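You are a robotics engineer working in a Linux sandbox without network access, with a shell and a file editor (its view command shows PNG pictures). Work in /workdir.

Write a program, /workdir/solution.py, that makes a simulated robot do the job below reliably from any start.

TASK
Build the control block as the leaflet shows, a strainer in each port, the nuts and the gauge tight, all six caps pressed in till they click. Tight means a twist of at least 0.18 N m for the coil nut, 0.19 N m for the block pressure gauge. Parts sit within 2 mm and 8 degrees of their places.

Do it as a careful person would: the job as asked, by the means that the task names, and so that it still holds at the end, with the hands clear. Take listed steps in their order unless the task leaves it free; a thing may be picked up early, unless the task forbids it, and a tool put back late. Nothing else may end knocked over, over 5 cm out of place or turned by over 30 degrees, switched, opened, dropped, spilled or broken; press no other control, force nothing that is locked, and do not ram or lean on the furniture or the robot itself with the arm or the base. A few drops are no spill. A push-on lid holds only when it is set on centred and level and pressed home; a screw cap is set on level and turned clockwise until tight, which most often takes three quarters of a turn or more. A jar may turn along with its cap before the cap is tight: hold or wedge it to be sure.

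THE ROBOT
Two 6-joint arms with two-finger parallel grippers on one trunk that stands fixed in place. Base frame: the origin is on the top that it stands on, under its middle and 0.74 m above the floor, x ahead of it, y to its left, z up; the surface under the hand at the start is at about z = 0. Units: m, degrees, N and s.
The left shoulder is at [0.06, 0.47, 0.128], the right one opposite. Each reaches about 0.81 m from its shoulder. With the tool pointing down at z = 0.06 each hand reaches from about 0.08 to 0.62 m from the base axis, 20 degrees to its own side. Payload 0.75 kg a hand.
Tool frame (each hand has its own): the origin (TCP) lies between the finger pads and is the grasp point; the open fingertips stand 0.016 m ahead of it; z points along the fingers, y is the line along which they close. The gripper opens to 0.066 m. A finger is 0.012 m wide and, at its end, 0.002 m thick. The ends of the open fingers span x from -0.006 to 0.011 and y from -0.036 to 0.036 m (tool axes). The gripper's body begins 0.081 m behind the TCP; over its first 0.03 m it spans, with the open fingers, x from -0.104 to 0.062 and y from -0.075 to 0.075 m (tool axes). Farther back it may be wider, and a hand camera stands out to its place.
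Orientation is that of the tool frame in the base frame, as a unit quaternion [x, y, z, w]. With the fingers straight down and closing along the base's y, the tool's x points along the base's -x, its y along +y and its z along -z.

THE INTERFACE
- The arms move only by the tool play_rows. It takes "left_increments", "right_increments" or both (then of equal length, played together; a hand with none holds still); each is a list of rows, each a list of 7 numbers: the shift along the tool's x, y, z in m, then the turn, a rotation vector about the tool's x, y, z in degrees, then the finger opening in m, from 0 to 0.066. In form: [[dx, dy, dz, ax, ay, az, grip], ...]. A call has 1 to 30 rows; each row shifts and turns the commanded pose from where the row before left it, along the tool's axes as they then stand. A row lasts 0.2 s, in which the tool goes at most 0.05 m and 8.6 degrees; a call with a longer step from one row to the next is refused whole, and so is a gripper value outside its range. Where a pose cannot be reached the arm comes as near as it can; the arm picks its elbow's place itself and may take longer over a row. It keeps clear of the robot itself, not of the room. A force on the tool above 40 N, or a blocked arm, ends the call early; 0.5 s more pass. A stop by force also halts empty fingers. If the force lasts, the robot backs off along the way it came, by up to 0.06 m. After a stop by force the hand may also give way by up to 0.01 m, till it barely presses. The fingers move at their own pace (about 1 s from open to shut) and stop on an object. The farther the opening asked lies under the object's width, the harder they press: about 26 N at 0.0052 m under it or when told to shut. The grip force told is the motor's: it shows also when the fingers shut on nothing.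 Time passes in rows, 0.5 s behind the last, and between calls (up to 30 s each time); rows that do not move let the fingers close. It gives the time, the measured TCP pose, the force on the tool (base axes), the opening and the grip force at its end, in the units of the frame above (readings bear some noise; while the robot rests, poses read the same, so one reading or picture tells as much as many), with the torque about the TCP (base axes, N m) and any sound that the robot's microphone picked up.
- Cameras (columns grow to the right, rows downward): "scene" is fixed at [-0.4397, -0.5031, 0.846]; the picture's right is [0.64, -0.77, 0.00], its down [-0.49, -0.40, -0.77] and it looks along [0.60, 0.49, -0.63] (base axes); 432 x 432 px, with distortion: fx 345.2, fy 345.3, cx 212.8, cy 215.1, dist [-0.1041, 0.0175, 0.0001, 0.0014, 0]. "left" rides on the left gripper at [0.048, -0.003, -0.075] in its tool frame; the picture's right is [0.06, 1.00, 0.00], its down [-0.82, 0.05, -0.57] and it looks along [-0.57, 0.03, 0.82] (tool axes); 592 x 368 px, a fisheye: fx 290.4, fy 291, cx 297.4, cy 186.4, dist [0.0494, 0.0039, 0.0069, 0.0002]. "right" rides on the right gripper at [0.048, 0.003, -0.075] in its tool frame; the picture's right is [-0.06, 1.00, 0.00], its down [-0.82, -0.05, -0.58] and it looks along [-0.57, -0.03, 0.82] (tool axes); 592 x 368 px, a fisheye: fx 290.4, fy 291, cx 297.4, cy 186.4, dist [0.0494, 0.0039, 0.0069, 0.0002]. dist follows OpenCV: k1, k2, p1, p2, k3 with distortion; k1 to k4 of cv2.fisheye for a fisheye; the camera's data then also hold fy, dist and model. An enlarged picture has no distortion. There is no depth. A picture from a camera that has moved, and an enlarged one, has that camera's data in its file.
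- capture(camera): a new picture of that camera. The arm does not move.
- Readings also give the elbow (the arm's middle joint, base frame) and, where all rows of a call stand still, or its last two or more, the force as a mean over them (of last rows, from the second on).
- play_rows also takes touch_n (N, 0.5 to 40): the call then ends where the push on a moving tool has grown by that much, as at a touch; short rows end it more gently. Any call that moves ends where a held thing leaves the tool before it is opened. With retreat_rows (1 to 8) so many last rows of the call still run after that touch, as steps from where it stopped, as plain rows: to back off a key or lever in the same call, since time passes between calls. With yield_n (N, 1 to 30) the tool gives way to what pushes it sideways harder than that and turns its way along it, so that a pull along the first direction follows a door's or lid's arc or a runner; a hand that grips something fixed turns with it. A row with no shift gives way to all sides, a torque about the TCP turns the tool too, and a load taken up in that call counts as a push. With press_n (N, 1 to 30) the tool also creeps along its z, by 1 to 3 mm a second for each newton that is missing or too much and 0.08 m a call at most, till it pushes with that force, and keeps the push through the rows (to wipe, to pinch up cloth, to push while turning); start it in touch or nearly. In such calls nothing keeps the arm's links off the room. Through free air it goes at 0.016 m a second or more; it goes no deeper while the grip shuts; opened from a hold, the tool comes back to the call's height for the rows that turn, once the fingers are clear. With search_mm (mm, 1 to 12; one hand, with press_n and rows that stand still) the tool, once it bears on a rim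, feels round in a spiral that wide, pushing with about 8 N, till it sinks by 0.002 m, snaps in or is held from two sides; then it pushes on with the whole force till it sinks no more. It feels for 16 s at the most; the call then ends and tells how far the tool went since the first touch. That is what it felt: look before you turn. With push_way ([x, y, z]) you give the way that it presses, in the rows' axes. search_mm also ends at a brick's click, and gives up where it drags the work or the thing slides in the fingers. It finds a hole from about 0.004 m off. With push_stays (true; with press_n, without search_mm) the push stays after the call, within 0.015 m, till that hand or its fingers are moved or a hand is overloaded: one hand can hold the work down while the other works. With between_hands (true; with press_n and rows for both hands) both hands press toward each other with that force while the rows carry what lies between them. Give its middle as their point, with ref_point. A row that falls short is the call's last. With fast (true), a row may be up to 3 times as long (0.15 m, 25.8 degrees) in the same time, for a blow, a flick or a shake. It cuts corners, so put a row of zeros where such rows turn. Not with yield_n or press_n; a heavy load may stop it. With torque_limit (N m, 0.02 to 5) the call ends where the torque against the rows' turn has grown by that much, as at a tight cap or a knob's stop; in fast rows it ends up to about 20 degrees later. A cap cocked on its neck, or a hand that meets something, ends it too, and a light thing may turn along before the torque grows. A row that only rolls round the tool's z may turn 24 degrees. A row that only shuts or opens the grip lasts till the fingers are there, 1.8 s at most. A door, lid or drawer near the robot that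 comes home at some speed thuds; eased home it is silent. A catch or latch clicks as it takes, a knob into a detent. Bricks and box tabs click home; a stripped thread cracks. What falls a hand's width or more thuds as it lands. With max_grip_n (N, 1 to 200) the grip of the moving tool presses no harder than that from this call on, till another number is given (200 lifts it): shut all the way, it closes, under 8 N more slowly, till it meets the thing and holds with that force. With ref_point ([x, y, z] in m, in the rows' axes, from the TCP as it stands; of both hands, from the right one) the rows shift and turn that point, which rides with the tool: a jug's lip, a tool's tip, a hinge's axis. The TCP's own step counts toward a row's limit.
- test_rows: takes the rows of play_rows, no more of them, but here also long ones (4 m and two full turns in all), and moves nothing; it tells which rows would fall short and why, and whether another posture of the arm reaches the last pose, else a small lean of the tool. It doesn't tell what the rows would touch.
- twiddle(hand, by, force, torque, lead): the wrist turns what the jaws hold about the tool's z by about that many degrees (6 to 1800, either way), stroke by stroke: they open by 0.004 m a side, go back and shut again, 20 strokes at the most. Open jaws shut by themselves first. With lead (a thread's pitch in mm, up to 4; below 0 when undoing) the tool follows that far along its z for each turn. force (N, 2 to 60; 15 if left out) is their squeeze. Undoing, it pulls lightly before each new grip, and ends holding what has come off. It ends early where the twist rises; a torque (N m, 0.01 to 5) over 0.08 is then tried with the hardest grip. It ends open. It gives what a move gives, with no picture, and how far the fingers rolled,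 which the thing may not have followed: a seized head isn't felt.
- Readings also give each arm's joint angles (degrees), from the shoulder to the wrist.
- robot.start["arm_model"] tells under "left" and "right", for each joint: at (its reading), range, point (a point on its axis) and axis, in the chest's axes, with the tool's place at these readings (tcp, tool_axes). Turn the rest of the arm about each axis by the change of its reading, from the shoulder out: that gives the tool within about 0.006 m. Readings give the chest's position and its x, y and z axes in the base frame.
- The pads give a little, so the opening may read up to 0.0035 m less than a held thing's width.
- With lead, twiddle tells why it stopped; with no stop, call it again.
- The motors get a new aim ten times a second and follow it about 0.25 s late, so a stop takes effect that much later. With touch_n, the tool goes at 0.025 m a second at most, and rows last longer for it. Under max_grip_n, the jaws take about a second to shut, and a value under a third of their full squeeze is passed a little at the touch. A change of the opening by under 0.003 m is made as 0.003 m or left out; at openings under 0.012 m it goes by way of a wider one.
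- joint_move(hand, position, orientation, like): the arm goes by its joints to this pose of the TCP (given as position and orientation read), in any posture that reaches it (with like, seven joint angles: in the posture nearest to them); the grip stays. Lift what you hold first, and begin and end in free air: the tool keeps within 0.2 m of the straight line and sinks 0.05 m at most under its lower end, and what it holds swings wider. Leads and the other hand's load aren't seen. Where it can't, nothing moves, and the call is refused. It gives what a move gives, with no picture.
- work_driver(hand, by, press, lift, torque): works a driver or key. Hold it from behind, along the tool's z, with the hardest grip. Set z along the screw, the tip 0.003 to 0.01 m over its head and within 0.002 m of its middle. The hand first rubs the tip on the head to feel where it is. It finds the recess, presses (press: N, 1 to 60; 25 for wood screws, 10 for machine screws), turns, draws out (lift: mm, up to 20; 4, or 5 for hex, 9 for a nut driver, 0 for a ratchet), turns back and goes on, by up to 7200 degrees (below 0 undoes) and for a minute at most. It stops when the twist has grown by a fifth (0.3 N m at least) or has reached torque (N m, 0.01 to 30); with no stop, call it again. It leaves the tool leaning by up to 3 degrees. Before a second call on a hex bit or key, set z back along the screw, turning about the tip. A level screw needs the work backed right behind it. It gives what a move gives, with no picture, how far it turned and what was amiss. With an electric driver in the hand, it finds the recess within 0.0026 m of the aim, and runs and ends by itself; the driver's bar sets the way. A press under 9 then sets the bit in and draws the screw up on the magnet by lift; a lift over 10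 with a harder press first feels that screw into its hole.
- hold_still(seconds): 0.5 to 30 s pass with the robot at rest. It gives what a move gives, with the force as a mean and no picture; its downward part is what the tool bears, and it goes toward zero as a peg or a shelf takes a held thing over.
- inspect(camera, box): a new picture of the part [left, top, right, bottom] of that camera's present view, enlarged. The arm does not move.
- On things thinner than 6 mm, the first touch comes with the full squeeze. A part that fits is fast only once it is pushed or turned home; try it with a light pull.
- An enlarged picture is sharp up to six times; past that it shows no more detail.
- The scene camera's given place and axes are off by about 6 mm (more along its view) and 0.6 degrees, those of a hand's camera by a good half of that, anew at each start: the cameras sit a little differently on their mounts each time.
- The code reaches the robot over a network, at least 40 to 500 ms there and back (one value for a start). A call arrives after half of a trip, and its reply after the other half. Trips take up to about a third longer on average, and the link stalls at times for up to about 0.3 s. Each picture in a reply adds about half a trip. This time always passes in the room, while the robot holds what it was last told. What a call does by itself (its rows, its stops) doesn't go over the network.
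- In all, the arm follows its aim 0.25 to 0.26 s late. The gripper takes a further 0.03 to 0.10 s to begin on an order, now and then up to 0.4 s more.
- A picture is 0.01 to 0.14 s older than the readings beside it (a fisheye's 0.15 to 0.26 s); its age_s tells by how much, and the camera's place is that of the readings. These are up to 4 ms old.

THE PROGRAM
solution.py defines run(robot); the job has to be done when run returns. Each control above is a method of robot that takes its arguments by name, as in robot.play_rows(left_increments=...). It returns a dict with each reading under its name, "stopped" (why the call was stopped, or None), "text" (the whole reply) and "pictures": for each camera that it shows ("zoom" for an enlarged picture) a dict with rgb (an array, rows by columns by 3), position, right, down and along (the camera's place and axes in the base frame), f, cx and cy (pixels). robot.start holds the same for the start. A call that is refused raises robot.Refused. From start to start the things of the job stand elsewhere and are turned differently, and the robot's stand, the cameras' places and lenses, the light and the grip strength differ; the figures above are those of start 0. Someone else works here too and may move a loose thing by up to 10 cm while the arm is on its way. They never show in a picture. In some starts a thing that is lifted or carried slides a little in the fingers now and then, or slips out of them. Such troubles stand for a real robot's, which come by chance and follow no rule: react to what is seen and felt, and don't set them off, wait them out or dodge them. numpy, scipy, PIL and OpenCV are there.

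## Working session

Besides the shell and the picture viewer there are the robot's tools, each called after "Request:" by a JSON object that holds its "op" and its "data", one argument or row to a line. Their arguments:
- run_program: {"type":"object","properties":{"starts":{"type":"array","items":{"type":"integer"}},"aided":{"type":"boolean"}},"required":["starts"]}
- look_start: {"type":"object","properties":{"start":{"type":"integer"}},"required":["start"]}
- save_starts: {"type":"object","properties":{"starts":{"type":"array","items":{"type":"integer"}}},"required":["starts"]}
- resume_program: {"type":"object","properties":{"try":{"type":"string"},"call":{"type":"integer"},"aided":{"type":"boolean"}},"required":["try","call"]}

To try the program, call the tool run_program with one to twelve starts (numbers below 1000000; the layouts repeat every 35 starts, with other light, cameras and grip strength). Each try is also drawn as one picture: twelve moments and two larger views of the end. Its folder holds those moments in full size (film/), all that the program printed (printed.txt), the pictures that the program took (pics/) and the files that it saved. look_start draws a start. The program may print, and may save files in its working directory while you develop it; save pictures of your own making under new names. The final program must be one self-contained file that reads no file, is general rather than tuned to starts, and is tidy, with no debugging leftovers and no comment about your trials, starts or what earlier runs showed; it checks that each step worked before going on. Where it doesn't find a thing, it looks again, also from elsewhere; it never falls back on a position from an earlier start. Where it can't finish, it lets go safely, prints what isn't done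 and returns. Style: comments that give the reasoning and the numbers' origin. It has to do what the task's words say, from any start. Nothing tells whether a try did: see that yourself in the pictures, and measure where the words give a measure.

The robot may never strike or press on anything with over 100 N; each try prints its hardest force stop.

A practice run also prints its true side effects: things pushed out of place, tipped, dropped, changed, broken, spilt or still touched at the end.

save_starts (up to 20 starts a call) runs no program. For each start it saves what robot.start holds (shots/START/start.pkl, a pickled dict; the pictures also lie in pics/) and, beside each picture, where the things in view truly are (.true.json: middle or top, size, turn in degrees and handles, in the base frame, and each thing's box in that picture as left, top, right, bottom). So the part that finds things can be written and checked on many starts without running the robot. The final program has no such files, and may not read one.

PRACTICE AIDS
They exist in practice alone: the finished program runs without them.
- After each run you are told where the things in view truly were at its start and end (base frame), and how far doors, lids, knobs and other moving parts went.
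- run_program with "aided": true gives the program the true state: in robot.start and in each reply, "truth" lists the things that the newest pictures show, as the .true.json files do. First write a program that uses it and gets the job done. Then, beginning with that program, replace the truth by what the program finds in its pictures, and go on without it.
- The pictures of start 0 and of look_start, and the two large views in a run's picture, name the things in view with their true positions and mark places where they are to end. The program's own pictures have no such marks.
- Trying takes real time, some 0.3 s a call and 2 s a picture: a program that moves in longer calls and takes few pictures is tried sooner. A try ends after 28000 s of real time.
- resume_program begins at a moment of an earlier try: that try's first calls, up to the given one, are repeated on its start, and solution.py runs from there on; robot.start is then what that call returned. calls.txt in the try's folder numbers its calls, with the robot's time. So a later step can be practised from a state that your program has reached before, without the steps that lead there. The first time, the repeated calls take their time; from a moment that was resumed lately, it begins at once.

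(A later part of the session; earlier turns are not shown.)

```bash
cd /workdir; cat dev/src/80_skills.py; cat dev/hooks.py
```

```text
# ---------------------------------------------------------------- handling parts

def examine(arm):
    """Measures how the part truly lies in the fingers: it shifts when they shut, and may slide later."""
    load, best = arm.load, None
    view = arm.look(apply(arm.tool @ load.T, load.shape.middle), load.shape.span + 0.016)
    seen_from = inv(view.in_tool)
    for x, z, tilt in sorted(itertools.product((0, -4, 4), (0, 4, -4), (0, -12, 12)), key=np.count_nonzero):
        guess = pivoted(PAD, pose((x * MM, 0, z * MM), ry(tilt * DEG))) @ load.T
        fit = load.shape.fit(view, lambda d: seen_from @ pivoted(PAD, nudge(d)) @ guess,
                             (2 * MM, MM, 2 * MM, 0.015, 0.06, 0.02), (24, 14, 8, 4, 3))
        if best is None or fit.score > best.score + 0.03:
            best = fit
        if best.share > 0.65:
            break
    note('exam', best, offset(pose(PAD), view.in_tool @ best.T @ inv(load.T) @ pose(PAD)), 'n%d' % np.count_nonzero((x, z, tilt)), view=view, fit=(load.shape, best.T))  #D
    if best.share < 0.3:
        raise Setback(f"the {load.shape.name} cannot be made out in the hand")
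    load.T = view.in_tool @ best.T


def pick(bench, arm, part, grip, width):
    """Looks at the part from close by, takes it by the grip and lifts it."""
    def grasp():
        tool = part.T @ grip
        return moved(tool, EZ * headroom(tool, width, underside(part.shape, part.T)))

    bench.go(arm, moved(grasp(), EZ * HOVER), opening_for(arm, grasp(), width, bench.solids(part)))
    part = bench.confirm(arm.look(part.middle), part)
    tool, solids = grasp(), bench.solids(part)
    if np.isinf(effort(arm, tool[None], width, solids, (0, 0.015))):
        raise Setback(f"no room for the hand at the {part.shape.name}")
    if not arm.admits(moved(tool, -EZ * MM)):
        arm.berth += 3 * MM
        raise Setback(f"this grip on the {part.shape.name} takes the hand too near the robot")
    arm.grip = min(opening_for(arm, tool, width, solids), OPEN)
    # The fingers are lined up while their ends are still over the part.
    over = apply(part.T, part.shape.corners)[:, 2].max() - apply(tool, PAD)[2] + 0.008
    arm.glide(moved(tool, EZ * (over + 0.007)))
    m0 = arm.settle(moved(tool, EZ * over), MM, 2.5 * MM)
    n0 = arm.tries  #D
    arm.glide(moved(tool, EZ * 8 * MM))
    m1 = arm.settle(tool, 0.8 * MM, MM, tries=4)
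    slack = apply(inv(arm.tool), part.middle) - apply(inv(grip), part.shape.middle)
    part.weight = 0  # whatever happens now, the next look knows better
    arm.set_grip(0)
    note('grasp', m0, n0, m1, arm.tries, 'w%.1f/%.1f' % (arm.width * 1e3, width * 1e3))  #D
    if not -3.6 * MM < arm.width - width < 1.5 * MM:  # the pads give by up to 3.5 mm
        raise Setback(f"the fingers did not shut on the {part.shape.name} as they should")
    bench.loose.remove(part)
    arm.load = Part(part.shape, moved(inv(grip), slack * (1, 0, 1)), part.rest)
    on_stem = norm(apply(bench.block, STEMS) - part.middle * (1, 1, 0) - EZ * BLOCK_TOP, axis=1).min() < 0.025
    arm.rise(max(HOVER, on_stem * (STEM_TOP + 0.012 - underside(part.shape, part.T))))
    examine(arm)


def bring(bench, arm, place, height):
    """Carries the part to `height` over the pose `place`, and measures it there once more."""
    planned = arm.load.T
    bench.go(arm, within_reach(arm, moved(place, EZ * height) @ inv(planned)))
    examine(arm)
    slid = offset(inv(planned), inv(arm.load.T))
    if norm(slid[:3]) > 4 * MM or norm(slid[3:]) > 6 * DEG:
        raise Setback(f"the {arm.load.shape.name} has slid in the fingers")


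def lower(arm, place, gap, tolerance):
    """Sets the part's foot `gap` over the pose `place`; returns the tool pose that would put it there."""
    tool = place @ inv(arm.load.T)
    if (arm.tool - tool)[2, 3] > gap + 0.012:
        arm.glide(moved(tool, EZ * (gap + 0.007)))
    m0 = arm.settle(moved(tool, EZ * gap), tolerance, 1.5 * MM, arm.load.T[:3, 3])
    note('lower', m0, arm.tries, '%.1f°' % (norm(offset(arm.tool, tool)[3:]) / DEG))  #D
    return tool


def let_go(bench, arm):
    arm.set_grip(opening_for(arm, arm.tool, arm.width + MM, bench.solids()))
    arm.load = None


def set_down(bench, arm, place, rest):
    """Rests the part on the table, to be taken anew."""
    shape = arm.load.shape
    bring(bench, arm, place, HOVER)
    bench.update(arm.look(place[:3, 3]))
    if min(solid.distance(apply(place, shape.middle)) for solid in bench.solids()) < shape.span + 0.005:
        raise Setback("something lies where the part was to be set down")
    arm.hop(moved(lower(arm, place, 3 * MM, 1.5 * MM), -EZ * 2 * MM), free=False)
    rested = arm.tool @ arm.load.T
    note('rested', offset(place, rested))  #D
    let_go(bench, arm)
    bench.loose.append(Part(shape, moved(place, (rested - place)[:3, 3] * (1, 1, 0)), rest))
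    arm.rise(HOVER)


def put_aside(bench, arm):
    """Lays the part on open table however it sits in the fingers, for when nothing else will do; returns where."""
    spot = bench.open_spots(arm.load.shape, (0.2, -0.2 * SIDE[arm.hand], 0))[0]
    tool = pose(spot, downward(0))
    low = min(apply(tool @ arm.load.T, arm.load.shape.corners)[:, 2].min(), -0.016)
    bench.go(arm, moved(tool, EZ * (HOVER - low)))
    arm.glide(moved(tool, EZ * (3 * MM - low)))
    let_go(bench, arm)
    arm.rise(HOVER)
    return spot


def height_in_seat(bench, view, seat, heights):
    """How far over its home the part is seen on the seat's axis, trying from each of `heights`; or None."""
    shape, eye = seat.shape, apply(inv(seat.home), view.camera[:3, 3])
    higher = [other for other in bench.fitted if other is not seat.part and other.T[2, 3] > seat.home[2, 3]]
    view.hidden = view.fingers | view.cover(lumps_of(higher), view.camera)
    seen_from, best = inv(view.camera) @ seat.home, None
    for height in heights:
        def outline(from_part):
            columns = shape.outline(from_part)
            X = columns[0] + EZ * height
            if seat.on_stem:
                hidden = behind_cylinder(eye, X + unit(eye - X) * MM, (0, 0), 0.0068, -1, seat.mouth)
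            else:
                way = (seat.mouth - MM - X[:, 2:]) / (eye[2] - X[:, 2:])
                hidden = (way[:, 0] > 0) & (norm((X + way * (eye - X))[:, :2], axis=1) > 0.0066)
            return [column[~hidden] for column in columns]

        fit = Fit(view, outline, lambda x: seen_from @ pose(x[:3] + EZ * height, rz(x[3])),
                  (0.7 * MM, 0.7 * MM, 2 * MM, 0.08), (20, 12, 7, 4, 3), slack=1.5)
        if best is None or fit.score > best.score + 0.03:
            best = fit
    found = view.camera @ best.T
    note('seat', best, offset(seat.home, found), view=view, fit=(shape, best.T))  #D
    # Filled seats give a share over 0.5 and a fifth or more of the part's colour; empty ones up to 0.4 and a twelfth.
    coloured = telltale(view, shape, view.hidden)[Part(shape, found).showing(view, view.hidden)[0]]
    return found if best.share > 0.45 and best.count >= 8 and coloured.sum() > 0.1 * coloured.size else None


def peck(arm, mouth, depth):
    """Lets the part down in short steps; returns whether it gets `depth` below the pose `mouth`.

    The arm is soft sideways, so a chamfer leads the part in from about a millimetre off.
    """
    tool = lower(arm, mouth, 2.5 * MM, 0.6 * MM)
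    seen = []  #D
    for level in (0.5 * MM, 3.5 * MM, 6.5 * MM):
        arm.hop(moved(tool, -EZ * level), free=False)
        sunk = (mouth - arm.tool @ arm.load.T)[2, 3]
        seen.append((arm.tool @ arm.load.T - mouth)[:3, 3])  #D
        if sunk > depth:
            break
    note('peck', *seen)  #D
    return sunk > depth


# Where to try for a hole (mm): at its reckoned middle, then on two rings round it.
TRIES = np.array([(0, 0, 0)] * 2 + [rz(a * DEG)[:, 0] * 1.1 for a in (0, 180, 60, 240, 120, 300)]
                 + [rz(a * DEG)[:, 0] * 2.1 for a in (30, 210, 90, 270, 150, 330)]) * MM


def insert(bench, arm, seat, place):
    """Puts the part into its hole or over its stem, as far as the fingers can take it, and lets go."""
    def above():
        return (arm.tool @ arm.load.T - seat.home)[2, 3] - seat.handed

    mouth = moved(place, EZ * seat.mouth)
    bring(bench, arm, mouth, 0.02)
    arm.sounds.clear()
    if not any(peck(arm, moved(mouth, shift), min(4 * MM, 0.6 * (seat.mouth - seat.handed))) for shift in TRIES):
        raise Setback(f"the {seat.shape.name} does not go into its place")
    arm.glide(moved(arm.tool, -EZ * (above() + MM)), 0.006)
    note('down', (arm.tool @ arm.load.T - seat.home)[:3, 3], '%.1f' % (above() * 1e3))  #D
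    if seat.snaps or above() > 2.5 * MM:  # the pads hold some 25 N along the fingers
        arm.push((10, 16, 22) if seat.snaps else (5, 10), arm.load.T[:3, 3])
    let_go(bench, arm)
    arm.rise(max(0.035, STEM_TOP + 0.012 - apply(arm.tool, PAD)[2]) if seat.on_stem else 0.035)
    seat.clicked = arm.snapped()  # a cap that the grip held askew snaps only once it is let go
    return arm.look(seat.home[:3, 3] + EZ * seat.shape.middle[2], seat.shape.span + 0.02)


def upright_arm(bench, point, width, solids):
    """The arm that best points straight down at `point`, whichever way its fingers stand; and that pose."""
    tools = pose(point + PAD, downward(np.arange(12) * 30 * DEG))
    costs = [effort(arm, tools, width, solids, (0, 0.004)) + 0.3 * (arm not in bench.out) for arm in bench.arms]
    k, n = np.unravel_index(np.argmin(costs), np.shape(costs))
    if np.isinf(costs[k][n]):
        raise Setback("neither arm can point straight down there")
    return bench.arms[k], tools[n]


def push_home(bench, seat):
    """Presses a cap with the shut fingers' ends, which cannot slide as a grip does."""
    top = seat.part.T[:3, 3] + EZ * (seat.shape.height + 8 * MM)
    arm, tool = upright_arm(bench, top, 0, bench.solids(seat.part))
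    bench.go(arm, within_reach(arm, moved(tool, EZ * 0.02)), 0)
    arm.sounds.clear()
    arm.glide(moved(tool, EZ * 7 * MM))
    arm.settle(tool, MM, 1.5 * MM)
    arm.hop(moved(tool, -EZ * 6 * MM), free=False)
    note('touch', apply(arm.tool, PAD) - seat.home[:3, 3])  #D
    try:
        arm.push((16, 22, 27, 30), EZ * 0.016)  # push fits take up to 25 N; the robot stops at 40 N
        arm.rise(0.03)
    finally:
        seat.clicked, seat.pushes = arm.snapped(), seat.pushes + 1


STROKE = 165 * DEG  # the last joint turns 175 degrees either way


def tighten(bench, seat):
    """Screws a nut or the gauge home, stroke by stroke, by the last joint alone."""
    width, point = seat.shape.holds[0][1:3]
    arm, tool = upright_arm(bench, apply(seat.home, point + EZ * 3 * MM), width, bench.solids(seat.part))
    opening = width + 0.009

    def astray():
        """A grip that slips rolls sideways off the part."""
        return norm((arm.tool - tool)[:2, 3]) > 3 * MM

    def take_hold(roll):
        """Grips anew at this angle of the last joint; returns the twist that its own friction shows."""
        if astray():
            arm.rise(0.02)
            arm.hop(arm.tool_at(np.r_[arm.joints_for(moved(tool, EZ * 0.016))[:5], arm.q[5]]))
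        arm.roll(roll - 6 * DEG - arm.q[5])
        m0 = arm.settle(arm.tool_at(np.r_[arm.joints_for(tool)[:5], arm.q[5]]), 0.7 * MM, 1.2 * MM)
        arm.roll(6 * DEG)
        idle = arm.twist
        arm.set_grip(0)
        note('hold', m0, arm.tries, 'idle%.2f w%.1f' % (idle, arm.width * 1e3))  #D
        if abs(arm.width - width) > 4 * MM:
            raise Setback(f"the fingers did not shut on the {seat.shape.name} as they should")
        return idle

    def stroke():
        """Turns through the joint's whole range; returns whether the part resisted on the way."""
        take_hold(-STROKE)
        # The stop on torque comes about 0.3 s late; the big gauge, on which no grip slips, is turned slower.
        step, stopped = (11 if seat.shape is NUT else 5.5) * DEG, None
        while not (stopped or astray()) and arm.q[5] < STROKE - 8 * DEG:
            stopped = arm.roll(min(STROKE - arm.q[5], 29.9 * step), step, torque_limit=0.08)
        note('stroke', '%.0f° %.2f' % (arm.q[5] / DEG, arm.twist), apply(arm.tool, PAD) - apply(tool, PAD), stopped and 'stopped')  #D
        arm.set_grip(opening)
        return stopped or astray()

    def nip():
        """Turns on in steps of 2 degrees; returns the twist that two readings showed, in units of tight."""
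        idle, twists = take_hold(-60 * DEG), [0, 0]
        while len(twists) < 22 and sorted(twists)[-2] < 1.5 and not astray():
            arm.roll(2 * DEG)
            twists.append((arm.twist - idle) / seat.twist)
        note('nip', [round(float(t * seat.twist), 2) for t in twists[2:]], apply(arm.tool, PAD) - apply(tool, PAD), arm.sounds)  #D
        arm.set_grip(opening)
        return sorted(twists)[-2]

    bench.go(arm, within_reach(arm, moved(tool, EZ * 0.025)), opening)
    arm.glide(moved(tool, EZ * 4 * MM))
    # The joint's friction blurs the twist by about a quarter of what is asked for, so the aim is half
    # as much again. A weak grip slips before that; then three nips beyond the mark will do.
    nips = 0
    for _ in range(16):
        if nips or stroke():
            twist = nip()
            nips = nips + 1 if twist > 0.7 else 0
            if twist > 1.5 or nips >= 3 and twist > 1.1:
                return arm.rise(0.03)
    raise Setback(f"the {seat.shape.name} turns without getting tight")
# ---- development hooks
import pickle, time, os, sys, traceback, re, io
STATE=dict(calls=0,time=0,reply={},looks=0,ck=0)
LOG=open('log.txt','a',buffering=1)
class Proxy:
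    def __init__(s,robot): s._r=robot; s.start=robot.start; s.Refused=robot.Refused
    def __getattr__(s,name):
        f=getattr(s._r,name)
        def call(**k):
            try: r=f(**k)
            except s.Refused as e: note('REFUSED',name,str(e)[:100]); raise
            STATE['calls']+=1; STATE['time']=r.get('time_s',STATE['time']); STATE['reply']=r
            if name in ('play_rows','joint_move'):
                STATE['moved']=r; t=said()
                if ('stopped' in t or 'heard' in t or 'short' in t) and not ('press_n' in k or 'torque_limit' in k): note('!!',t)
            return r
        return call
def said():
    keep=[l for l in STATE['moved']['text'].split('\n') if not l.startswith(('left_','right_','chest','time_s','left joints','right joints','truth'))]
    t='|'.join(keep)
    for a,b in (('; the commanded pose is now the measured one',''),('tool went since the first touch','went'),('it sank and bears again, or is held from two sides','sank'),('the torque grew by the amount asked','torque'),(' hand)',')')): t=t.replace(a,b)
    return t[:220]
def _fmt(a):
    if isinstance(a,Fit): return '%d/%.2f'%(a.count,a.share)
    if isinstance(a,np.ndarray) and a.ndim==1: return '['+' '.join('%.1f'%(x*1e3 if i<3 else x/DEG) for i,x in enumerate(a))+']'
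    if isinstance(a,list) and not a: return ''
    return str(a)
def note(tag,*a,view=None,fit=None):
    if fit is not None:
        with open('fits.pkl','ab') as f: pickle.dump((view.index,tag,fit[0].name,fit[1]),f)
    LOG.write('%s%4.0f %s%s %s\n'%('\n'*tag.count('\n'),STATE['time'],tag.strip(),'' if view is None else '#%d'%view.index,' '.join(_fmt(x) for x in a)))
def record(*a):
    with open('rec.pkl','ab') as f: pickle.dump(a,f)
_print=print
def print(*a):
    note('PRINT',*a); STATE['prints']=STATE.get('prints',0)+1
    if STATE['prints']<=4: _print('%.0f'%STATE['time'],str(*a)[:110])
_look=Arm.look
def _look2(self,*a,**k):
    v=_look(self,*a,**k); pic=STATE['reply']['pictures']['zoom']; v.index=STATE['looks']; STATE['looks']+=1
    ok,jpg=cv2.imencode('.jpg',pic['rgb'],[cv2.IMWRITE_JPEG_QUALITY,95,cv2.IMWRITE_JPEG_SAMPLING_FACTOR,cv2.IMWRITE_JPEG_SAMPLING_FACTOR_444])
    rec=dict(pic={k:x for k,x in pic.items() if k!='rgb'},jpg=jpg,hand=self.hand,q=self.q.copy(),reading=self.reading,width=self.width,offsets=self.offsets.copy(),mount=self.mount.copy(),base=self.base.copy(),mount_doubt=self.mount_doubt,time=STATE['time'],by=sys._getframe(1).f_code.co_name,truth=STATE['reply'].get('truth'),load=self.load and (self.load.shape.name,self.load.T))
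    with open('looks.pkl','ab') as f: pickle.dump(rec,f)
    return v
Arm.look=_look2
class _P(pickle.Pickler):
    def persistent_id(s,o):
        if isinstance(o,Shape): return 'S'+o.name
        if isinstance(o,Proxy): return 'R'
        if isinstance(o,type) and o.__name__ in ('Job','Bench','Arm','Calibration','Solid','Part','Seat','View'): return 'C'+o.__name__
        if isinstance(o,np.ndarray) and o.shape==(592,592,3): return 'N'
class _U(pickle.Unpickler):
    def persistent_load(s,p): return {'S':lambda:[x for x in SHAPES if x.name==p[1:]][0],'R':lambda:s.robot,'C':lambda:globals()[p[1:]],'N':lambda:None}[p[0]]()
def checkpoint(job):
    import gzip
    os.makedirs('ck',exist_ok=True)
    with gzip.open('ck/%d.pkl'%STATE['ck'],'wb',1) as f: _P(f,2).dump(job)
    LOG.write('     ck%d t=%.1f calls=%d\n'%(STATE['ck'],STATE['time'],STATE['calls'])); STATE['ck']+=1
def restore(path,robot):
    import gzip
    u=_U(gzip.open(path)); u.robot=robot; return u.load()
def run(robot):
    t0=time.time(); c0=time.process_time(); robot=Proxy(robot); job=restore(RESUME,robot) if RESUME else Job(robot)
    try:
        try: globals().get('experiment',Job.work)(job)
        except Setback as e: print(f'giving up: {e}')
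        checkpoint(job); job.leave()
    except Exception: note('CRASH',traceback.format_exc()); _print(traceback.format_exc()[-500:])
    _print('done',[sum(s.done for s in S) for S in job.seats.values()],'setbacks',STATE.get('prints',0),'sim %.0f real %.0f cpu %.0f'%(STATE['time'],time.time()-t0,time.process_time()-c0))
```

```bash
cd /workdir; cat dev/o.py dev/t30.py dev/build.py dev/ed.py dev/x_drop.py
```

```text
# offline helpers
import sys; sys.path.insert(0,'/workdir/dev')
from lib import *; import lib, pickle, time, json, glob
np.set_printoptions(precision=2,suppress=True,linewidth=200)
class Stub:
    base=np.eye(4); tool_at=Arm.tool_at
def records(run):
    out=[]
    with open(f'/workdir/runs/{run}/looks.pkl','rb') as f:
        while True:
            try: out.append(pickle.load(f))
            except Exception: return out
def view_of(r,cal=None):
    a=Stub(); a.__dict__.update({k:r[k] for k in ('hand','q','reading','width','offsets','mount','mount_doubt','base') if k in r})
    if cal: a.offsets,a.mount,a.base=(*cal['arms'][a.hand],np.eye(4))[:3]; a.mount_doubt=.0015
    pic=dict(r['pic'],rgb=cv2.imdecode(r['jpg'],1)); v=View(pic,a); v.raw=pic['rgb']; v.rec=r; return v
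def load(run):
    cal=pickle.load(open(f'/workdir/runs/{run}/cal.pkl','rb')); return cal,[view_of(r,cal) for r in records(run)]
def mosaic(ims,cols=4,size=370,name='/workdir/tmp/a.png',labels=None):
    out=[]
    for i,im in enumerate(ims):
        im=cv2.resize(np.ascontiguousarray(im[...,::-1]).astype(np.uint8),(size,size),interpolation=cv2.INTER_AREA if im.shape[0]>size else cv2.INTER_CUBIC); cv2.putText(im,str(labels[i] if labels else i),(5,18),0,.55,(255,0,255),2); out.append(im)
    while len(out)%cols: out.append(out[0]*0)
    cv2.imwrite(name,np.vstack([np.hstack(out[i:i+cols]) for i in range(0,len(out),cols)]))
def draw(im,uv,c=(255,0,255),k=1):
    for u in np.atleast_2d(uv):
        if np.abs(u).max()<5000: cv2.circle(im,tuple(int(round(x*16)) for x in ((u+.5)*k-.5)),16,c,-1,cv2.LINE_AA,4)
def rect(v,O,u,w,half,size=400,step=5,grid=True):
    t=(np.arange(size)+.5-size/2)/size*2*half*MM; P=np.array(O)+t[None,:,None]*u-t[:,None,None]*w
    Y=apply(inv(v.camera),P.reshape(-1,3)); Y[:,2]=np.maximum(Y[:,2],1e-3); uv=v.pixels(Y).reshape(size,size,2).astype(np.float32)
    im=cv2.remap(v.raw,uv,None,cv2.INTER_CUBIC); g=im.copy()
    for k in range(-int(half/step),int(half/step)+1):
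        p=int(round(size/2+k*step*size/2/half-.5)); c=(255,0,255) if k==0 else (255,255,255) if k%2==0 else (0,0,0)
        cv2.line(g,(p,0),(p,size),c,1); cv2.line(g,(0,p),(size,p),c,1)
    return cv2.addWeighted(im,.7,g,.3,0) if grid else im
def overlay(v,outline,T,pad=1.25,size=400,crop=True):
    X,uv,n,ch,sg=visible_outline(v,outline,T)
    if len(uv)==0 or not crop: c=np.array([296,296.]); h=296
    else: c=(uv.min(0)+uv.max(0))/2; h=(uv.max(0)-uv.min(0)).max()/2*pad
    k=size/2/h; M=np.array([[k,0,size/2-k*c[0]],[0,k,size/2-k*c[1]]]); im=cv2.warpAffine(v.raw,M,(size,size),flags=cv2.INTER_CUBIC)
    im=(255*(im/255.)**.8).astype(np.uint8)
    for u in uv: draw(im,M@np.r_[u,1])
    return im
NAMES={'coil spacer':SPACER,'valve coil':COIL,'port strainer':STRAINER,'coil nut':NUT,'terminal cap':TERMINAL_CAP,'block port cap':PORT_CAP}
def truth_of(V):
    T={}
    for v in V:
        for t in v.rec['truth'] or []: T[t['name'],tuple(t['centre'])]=t
    return list(T.values())
def _shape(n): return [s for s in SHAPES if s.name==n][0]
import copyreg
for c in (Turned,Coil): copyreg.pickle(c,lambda s:(_shape,(s.name,)))
def plot(series,w=300,h=220,title='',lim=None):
    im=np.full((h,w,3),255,np.uint8); A=np.concatenate([np.c_[x,y] for x,y,*_ in series]); lo,hi=(A.min(0),A.max(0)) if lim is None else map(np.array,lim)
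    P=lambda x,y:np.c_[8+(np.array(x)-lo[0])/(hi[0]-lo[0]+1e-9)*(w-16),h-8-(np.array(y)-lo[1])/(hi[1]-lo[1]+1e-9)*(h-30)].astype(np.int32)
    cv2.polylines(im,[P([lo[0],hi[0]],[0,0]),P([0,0],[lo[1],hi[1]])],False,(200,200,200),1)
    for x,y,c,line in series:
        p=P(x,y)
        if line: cv2.polylines(im,[p],False,c,1)
        for u in p: cv2.circle(im,tuple(map(int,u)),2,c,-1)
    cv2.putText(im,'%s x%.1f..%.1f y%.2f..%.2f'%(title,lo[0],hi[0],lo[1],hi[1]),(2,12),0,.4,(0,0,0),1); return im
def sheet(ims,cols): cv2.imwrite('/workdir/tmp/a.png',np.vstack([np.hstack(ims[i:i+cols]) for i in range(0,len(ims),cols)]))
import gzip
class _U(pickle.Unpickler):
    def persistent_load(s,p): return {'S':lambda:_shape(p[1:]),'R':lambda:None,'C':lambda:getattr(lib,p[1:]),'N':lambda:None}[p[0]]()
def ck(run,t):
    import re
    L=[(int(a),float(b),int(c)) for a,b,c in re.findall(r'ck(\d+) t=([\d.]+) calls=(\d+)',open(f'/workdir/runs/{run}/log.txt').read())]
    n=[l for l in L if l[1]<=t][-1]; job=_U(gzip.open(f'/workdir/runs/{run}/ck/{n[0]}.pkl')).load(); job.at=n; return job
def recs(run):
    out=[]
    with open(f'/workdir/runs/{run}/rec.pkl','rb') as f:
        while True:
            try: out.append(pickle.load(f))
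            except Exception: return out
Stub.load=None; Stub.tool=Arm.tool
from o import *
import o
ims=[];lab=[]
for arg in sys.argv[1:]:
    run,idx=arg.split(':'); R=records(run); F={}
    with open(f'/workdir/runs/{run}/fits.pkl','rb') as f:
        while True:
            try: i,tag,name,T=pickle.load(f); F[i]=(tag,name,T)
            except Exception: break
    for i in idx.split(','):
        i=int(i) if i[0]!='t' else max(k for k,r in enumerate(R) if r['time']<=float(i[1:])+.6)
        v=view_of(R[i]); lab.append('%s #%d'%(run[9:],i))
        ims.append(overlay(v,o._shape(F[i][1]).outline,F[i][2],crop=False,size=592) if i in F else v.raw)
mosaic(ims,cols=min(5,len(ims)),size=300,labels=lab)
import glob,sys,re
src=sorted(glob.glob('/workdir/dev/src/*.py'))
txt='\n\n'.join(open(f).read().rstrip('\n')+'\n' for f in src)
open('/workdir/dev/lib.py','w').write(txt)
mode=sys.argv[1] if len(sys.argv)>1 else ''
if mode=='x':   # final: strip debug lines
    out=''.join(l for l in txt.splitlines(True) if not l.rstrip().endswith('#D'))
    out=re.sub(r'\b(m0|m1) = ','',out)
    open('/workdir/solution.py','w').write(out)
if mode=='d':   # dev: library + hooks in one file (frozen per run); optional resume checkpoint and extra code file
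    extra=open(sys.argv[3]).read() if len(sys.argv)>3 else ''
    open('/workdir/solution.py','w').write(txt+'\n\nRESUME=%r\n'%(sys.argv[2] if len(sys.argv)>2 else '')+open('/workdir/dev/hooks.py').read()+extra)
def sub(f,a,b,n=1):
    import glob
    f=f if '/' in f else glob.glob('/workdir/dev/src/%s*'%f)[0]
    s=open(f).read(); assert s.count(a)==n,(f,a[:60],s.count(a)); open(f,'w').write(s.replace(a,b))
DROP=dict(rng=None,n={},limit=1)
_follow=Arm.follow
def _follow2(self,waypoints):
    if DROP['rng'] is None: DROP['rng']=np.random.default_rng(int(abs(self.offsets[3])*1e7))
    rng=DROP['rng']; name=self.load and self.load.shape.name; goal=self.tool_at(waypoints[-1])[:3,3]
    if name and name!='gauge' and goal[2]>.07 and DROP['n'].get(name,0)<2 and rng.random()<.6:
        DROP['n'][name]=DROP['n'].get(name,0)+1
        path=[self.q,*waypoints]; aims=self.steps([self.lagged(b,np.clip((b-a)/DEG,-1,1)) for a,b in zip(path,path[1:])])
        ok=[i for i,a in enumerate(aims) if norm((a[:3,3]-aims[-1][:3,3])[:2])<.16]
        k=rng.choice(ok); self.play(aims[:k+1]); self.set_grip(min(OPEN,self.width+.014)); self.play([self.aim]*3)
        note('\nDROP',name,self.tool[:3,3]); self.grip=0
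        raise Setback('dropped on purpose')
    return _follow(self,waypoints)
Arm.follow=_follow2
def experiment(job):
    job.PATIENCE=5; job.bench.survey(job.bench.calibrate()); job.lay_out(); all_seats=job.seats
    for shape,seats in all_seats.items():
        try:
            job.work()
            break
        except Setback as e:
            shape=next(sh for sh,S in all_seats.items() if not all(s.done for s in S)); print(f'SKIP {shape.name}: {e}')
            for arm in job.bench.arms:
                if arm.load: arm.set_grip(OPEN); arm.load=None
            for n,s in enumerate(all_seats[shape]):
                if not s.done:
                    s.done=True
                    for later in {SPACER:(COIL,NUT,TERMINAL_CAP),COIL:(NUT,TERMINAL_CAP)}.get(shape,()): all_seats[later][n].done=True
```

```bash
cd /workdir; for s in 2 8 10 11 12 13 14 15 16 17 18 19; do echo "== $s"; grep -h "PRINT\|!!" runs/027_start$s/log.txt | grep -v "heard" | cut -c1-170; done
```

```text
== 2
1428 !! stopped in row 4 (left): the held thing left the tool
1428 PRINT terminal cap: stopped in row 4 (left hand): the held thing left the tool; the commanded pose is now the measured one
== 8
 235 PRINT strainer: the strainer has slid in the fingers
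 720 PRINT spacer: the spacer is not as it was seen before
== 10
1001 PRINT nut: it is not seen in its place
== 11
 466 PRINT gauge: the gauge has slid in the fingers
 784 !! stopped in row 5 (left): the held thing left the tool
 785 PRINT coil: stopped in row 5 (left hand): the held thing left the tool; the commanded pose is now the measured one
 859 PRINT coil: the coil has slid in the fingers
== 12
 652 PRINT spacer: the fingers did not shut on the spacer as they should
== 13
 231 PRINT strainer: the strainer has slid in the fingers
 334 PRINT port cap: the fingers did not shut on the port cap as they should
== 14
 272 PRINT strainer: the strainer has slid in the fingers
 281 PRINT strainer: the strainer has slid in the fingers
 463 !! stopped in row 7 (right): the held thing left the tool
 464 PRINT gauge: stopped in row 7 (right hand): the held thing left the tool; the commanded pose is now the measured one
 793 PRINT coil: the coil has slid in the fingers
1426 PRINT terminal cap: no room for the hand at the terminal cap
== 15
 419 PRINT port cap: the port cap is not as it was seen before
== 16
 682 PRINT coil: the coil is not as it was seen before
 782 PRINT coil: stopped in row 6 (right hand): the held thing left the tool; the commanded pose is now the measured one
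== 17
 249 PRINT strainer: the strainer is not as it was seen before
== 18
 237 PRINT strainer: the strainer has slid in the fingers
 244 PRINT strainer: the strainer has slid in the fingers
 284 PRINT strainer: the strainer has slid in the fingers
 691 PRINT spacer: the fingers did not shut on the spacer as they should
 699 PRINT spacer: the spacer is not as it was seen before
== 19
 283 PRINT strainer: it is not seen in its place
 617 PRINT strainer: one is nowhere to be seen
1278 !! stopped in row 8 (left): the held thing left the tool
1279 PRINT coil: stopped in row 8 (left hand): the held thing left the tool; the commanded pose is now the measured one
1395 !! stopped in row 5 (left): the held thing left the tool
1396 PRINT coil: stopped in row 5 (left hand): the held thing left the tool; the commanded pose is now the measured one
1512 !! stopped in row 7 (right): the held thing left the tool
1513 PRINT coil: stopped in row 7 (right hand): the held thing left the tool; the commanded pose is now the measured one
2388 PRINT terminal cap: the terminal cap is not as it was seen before
```

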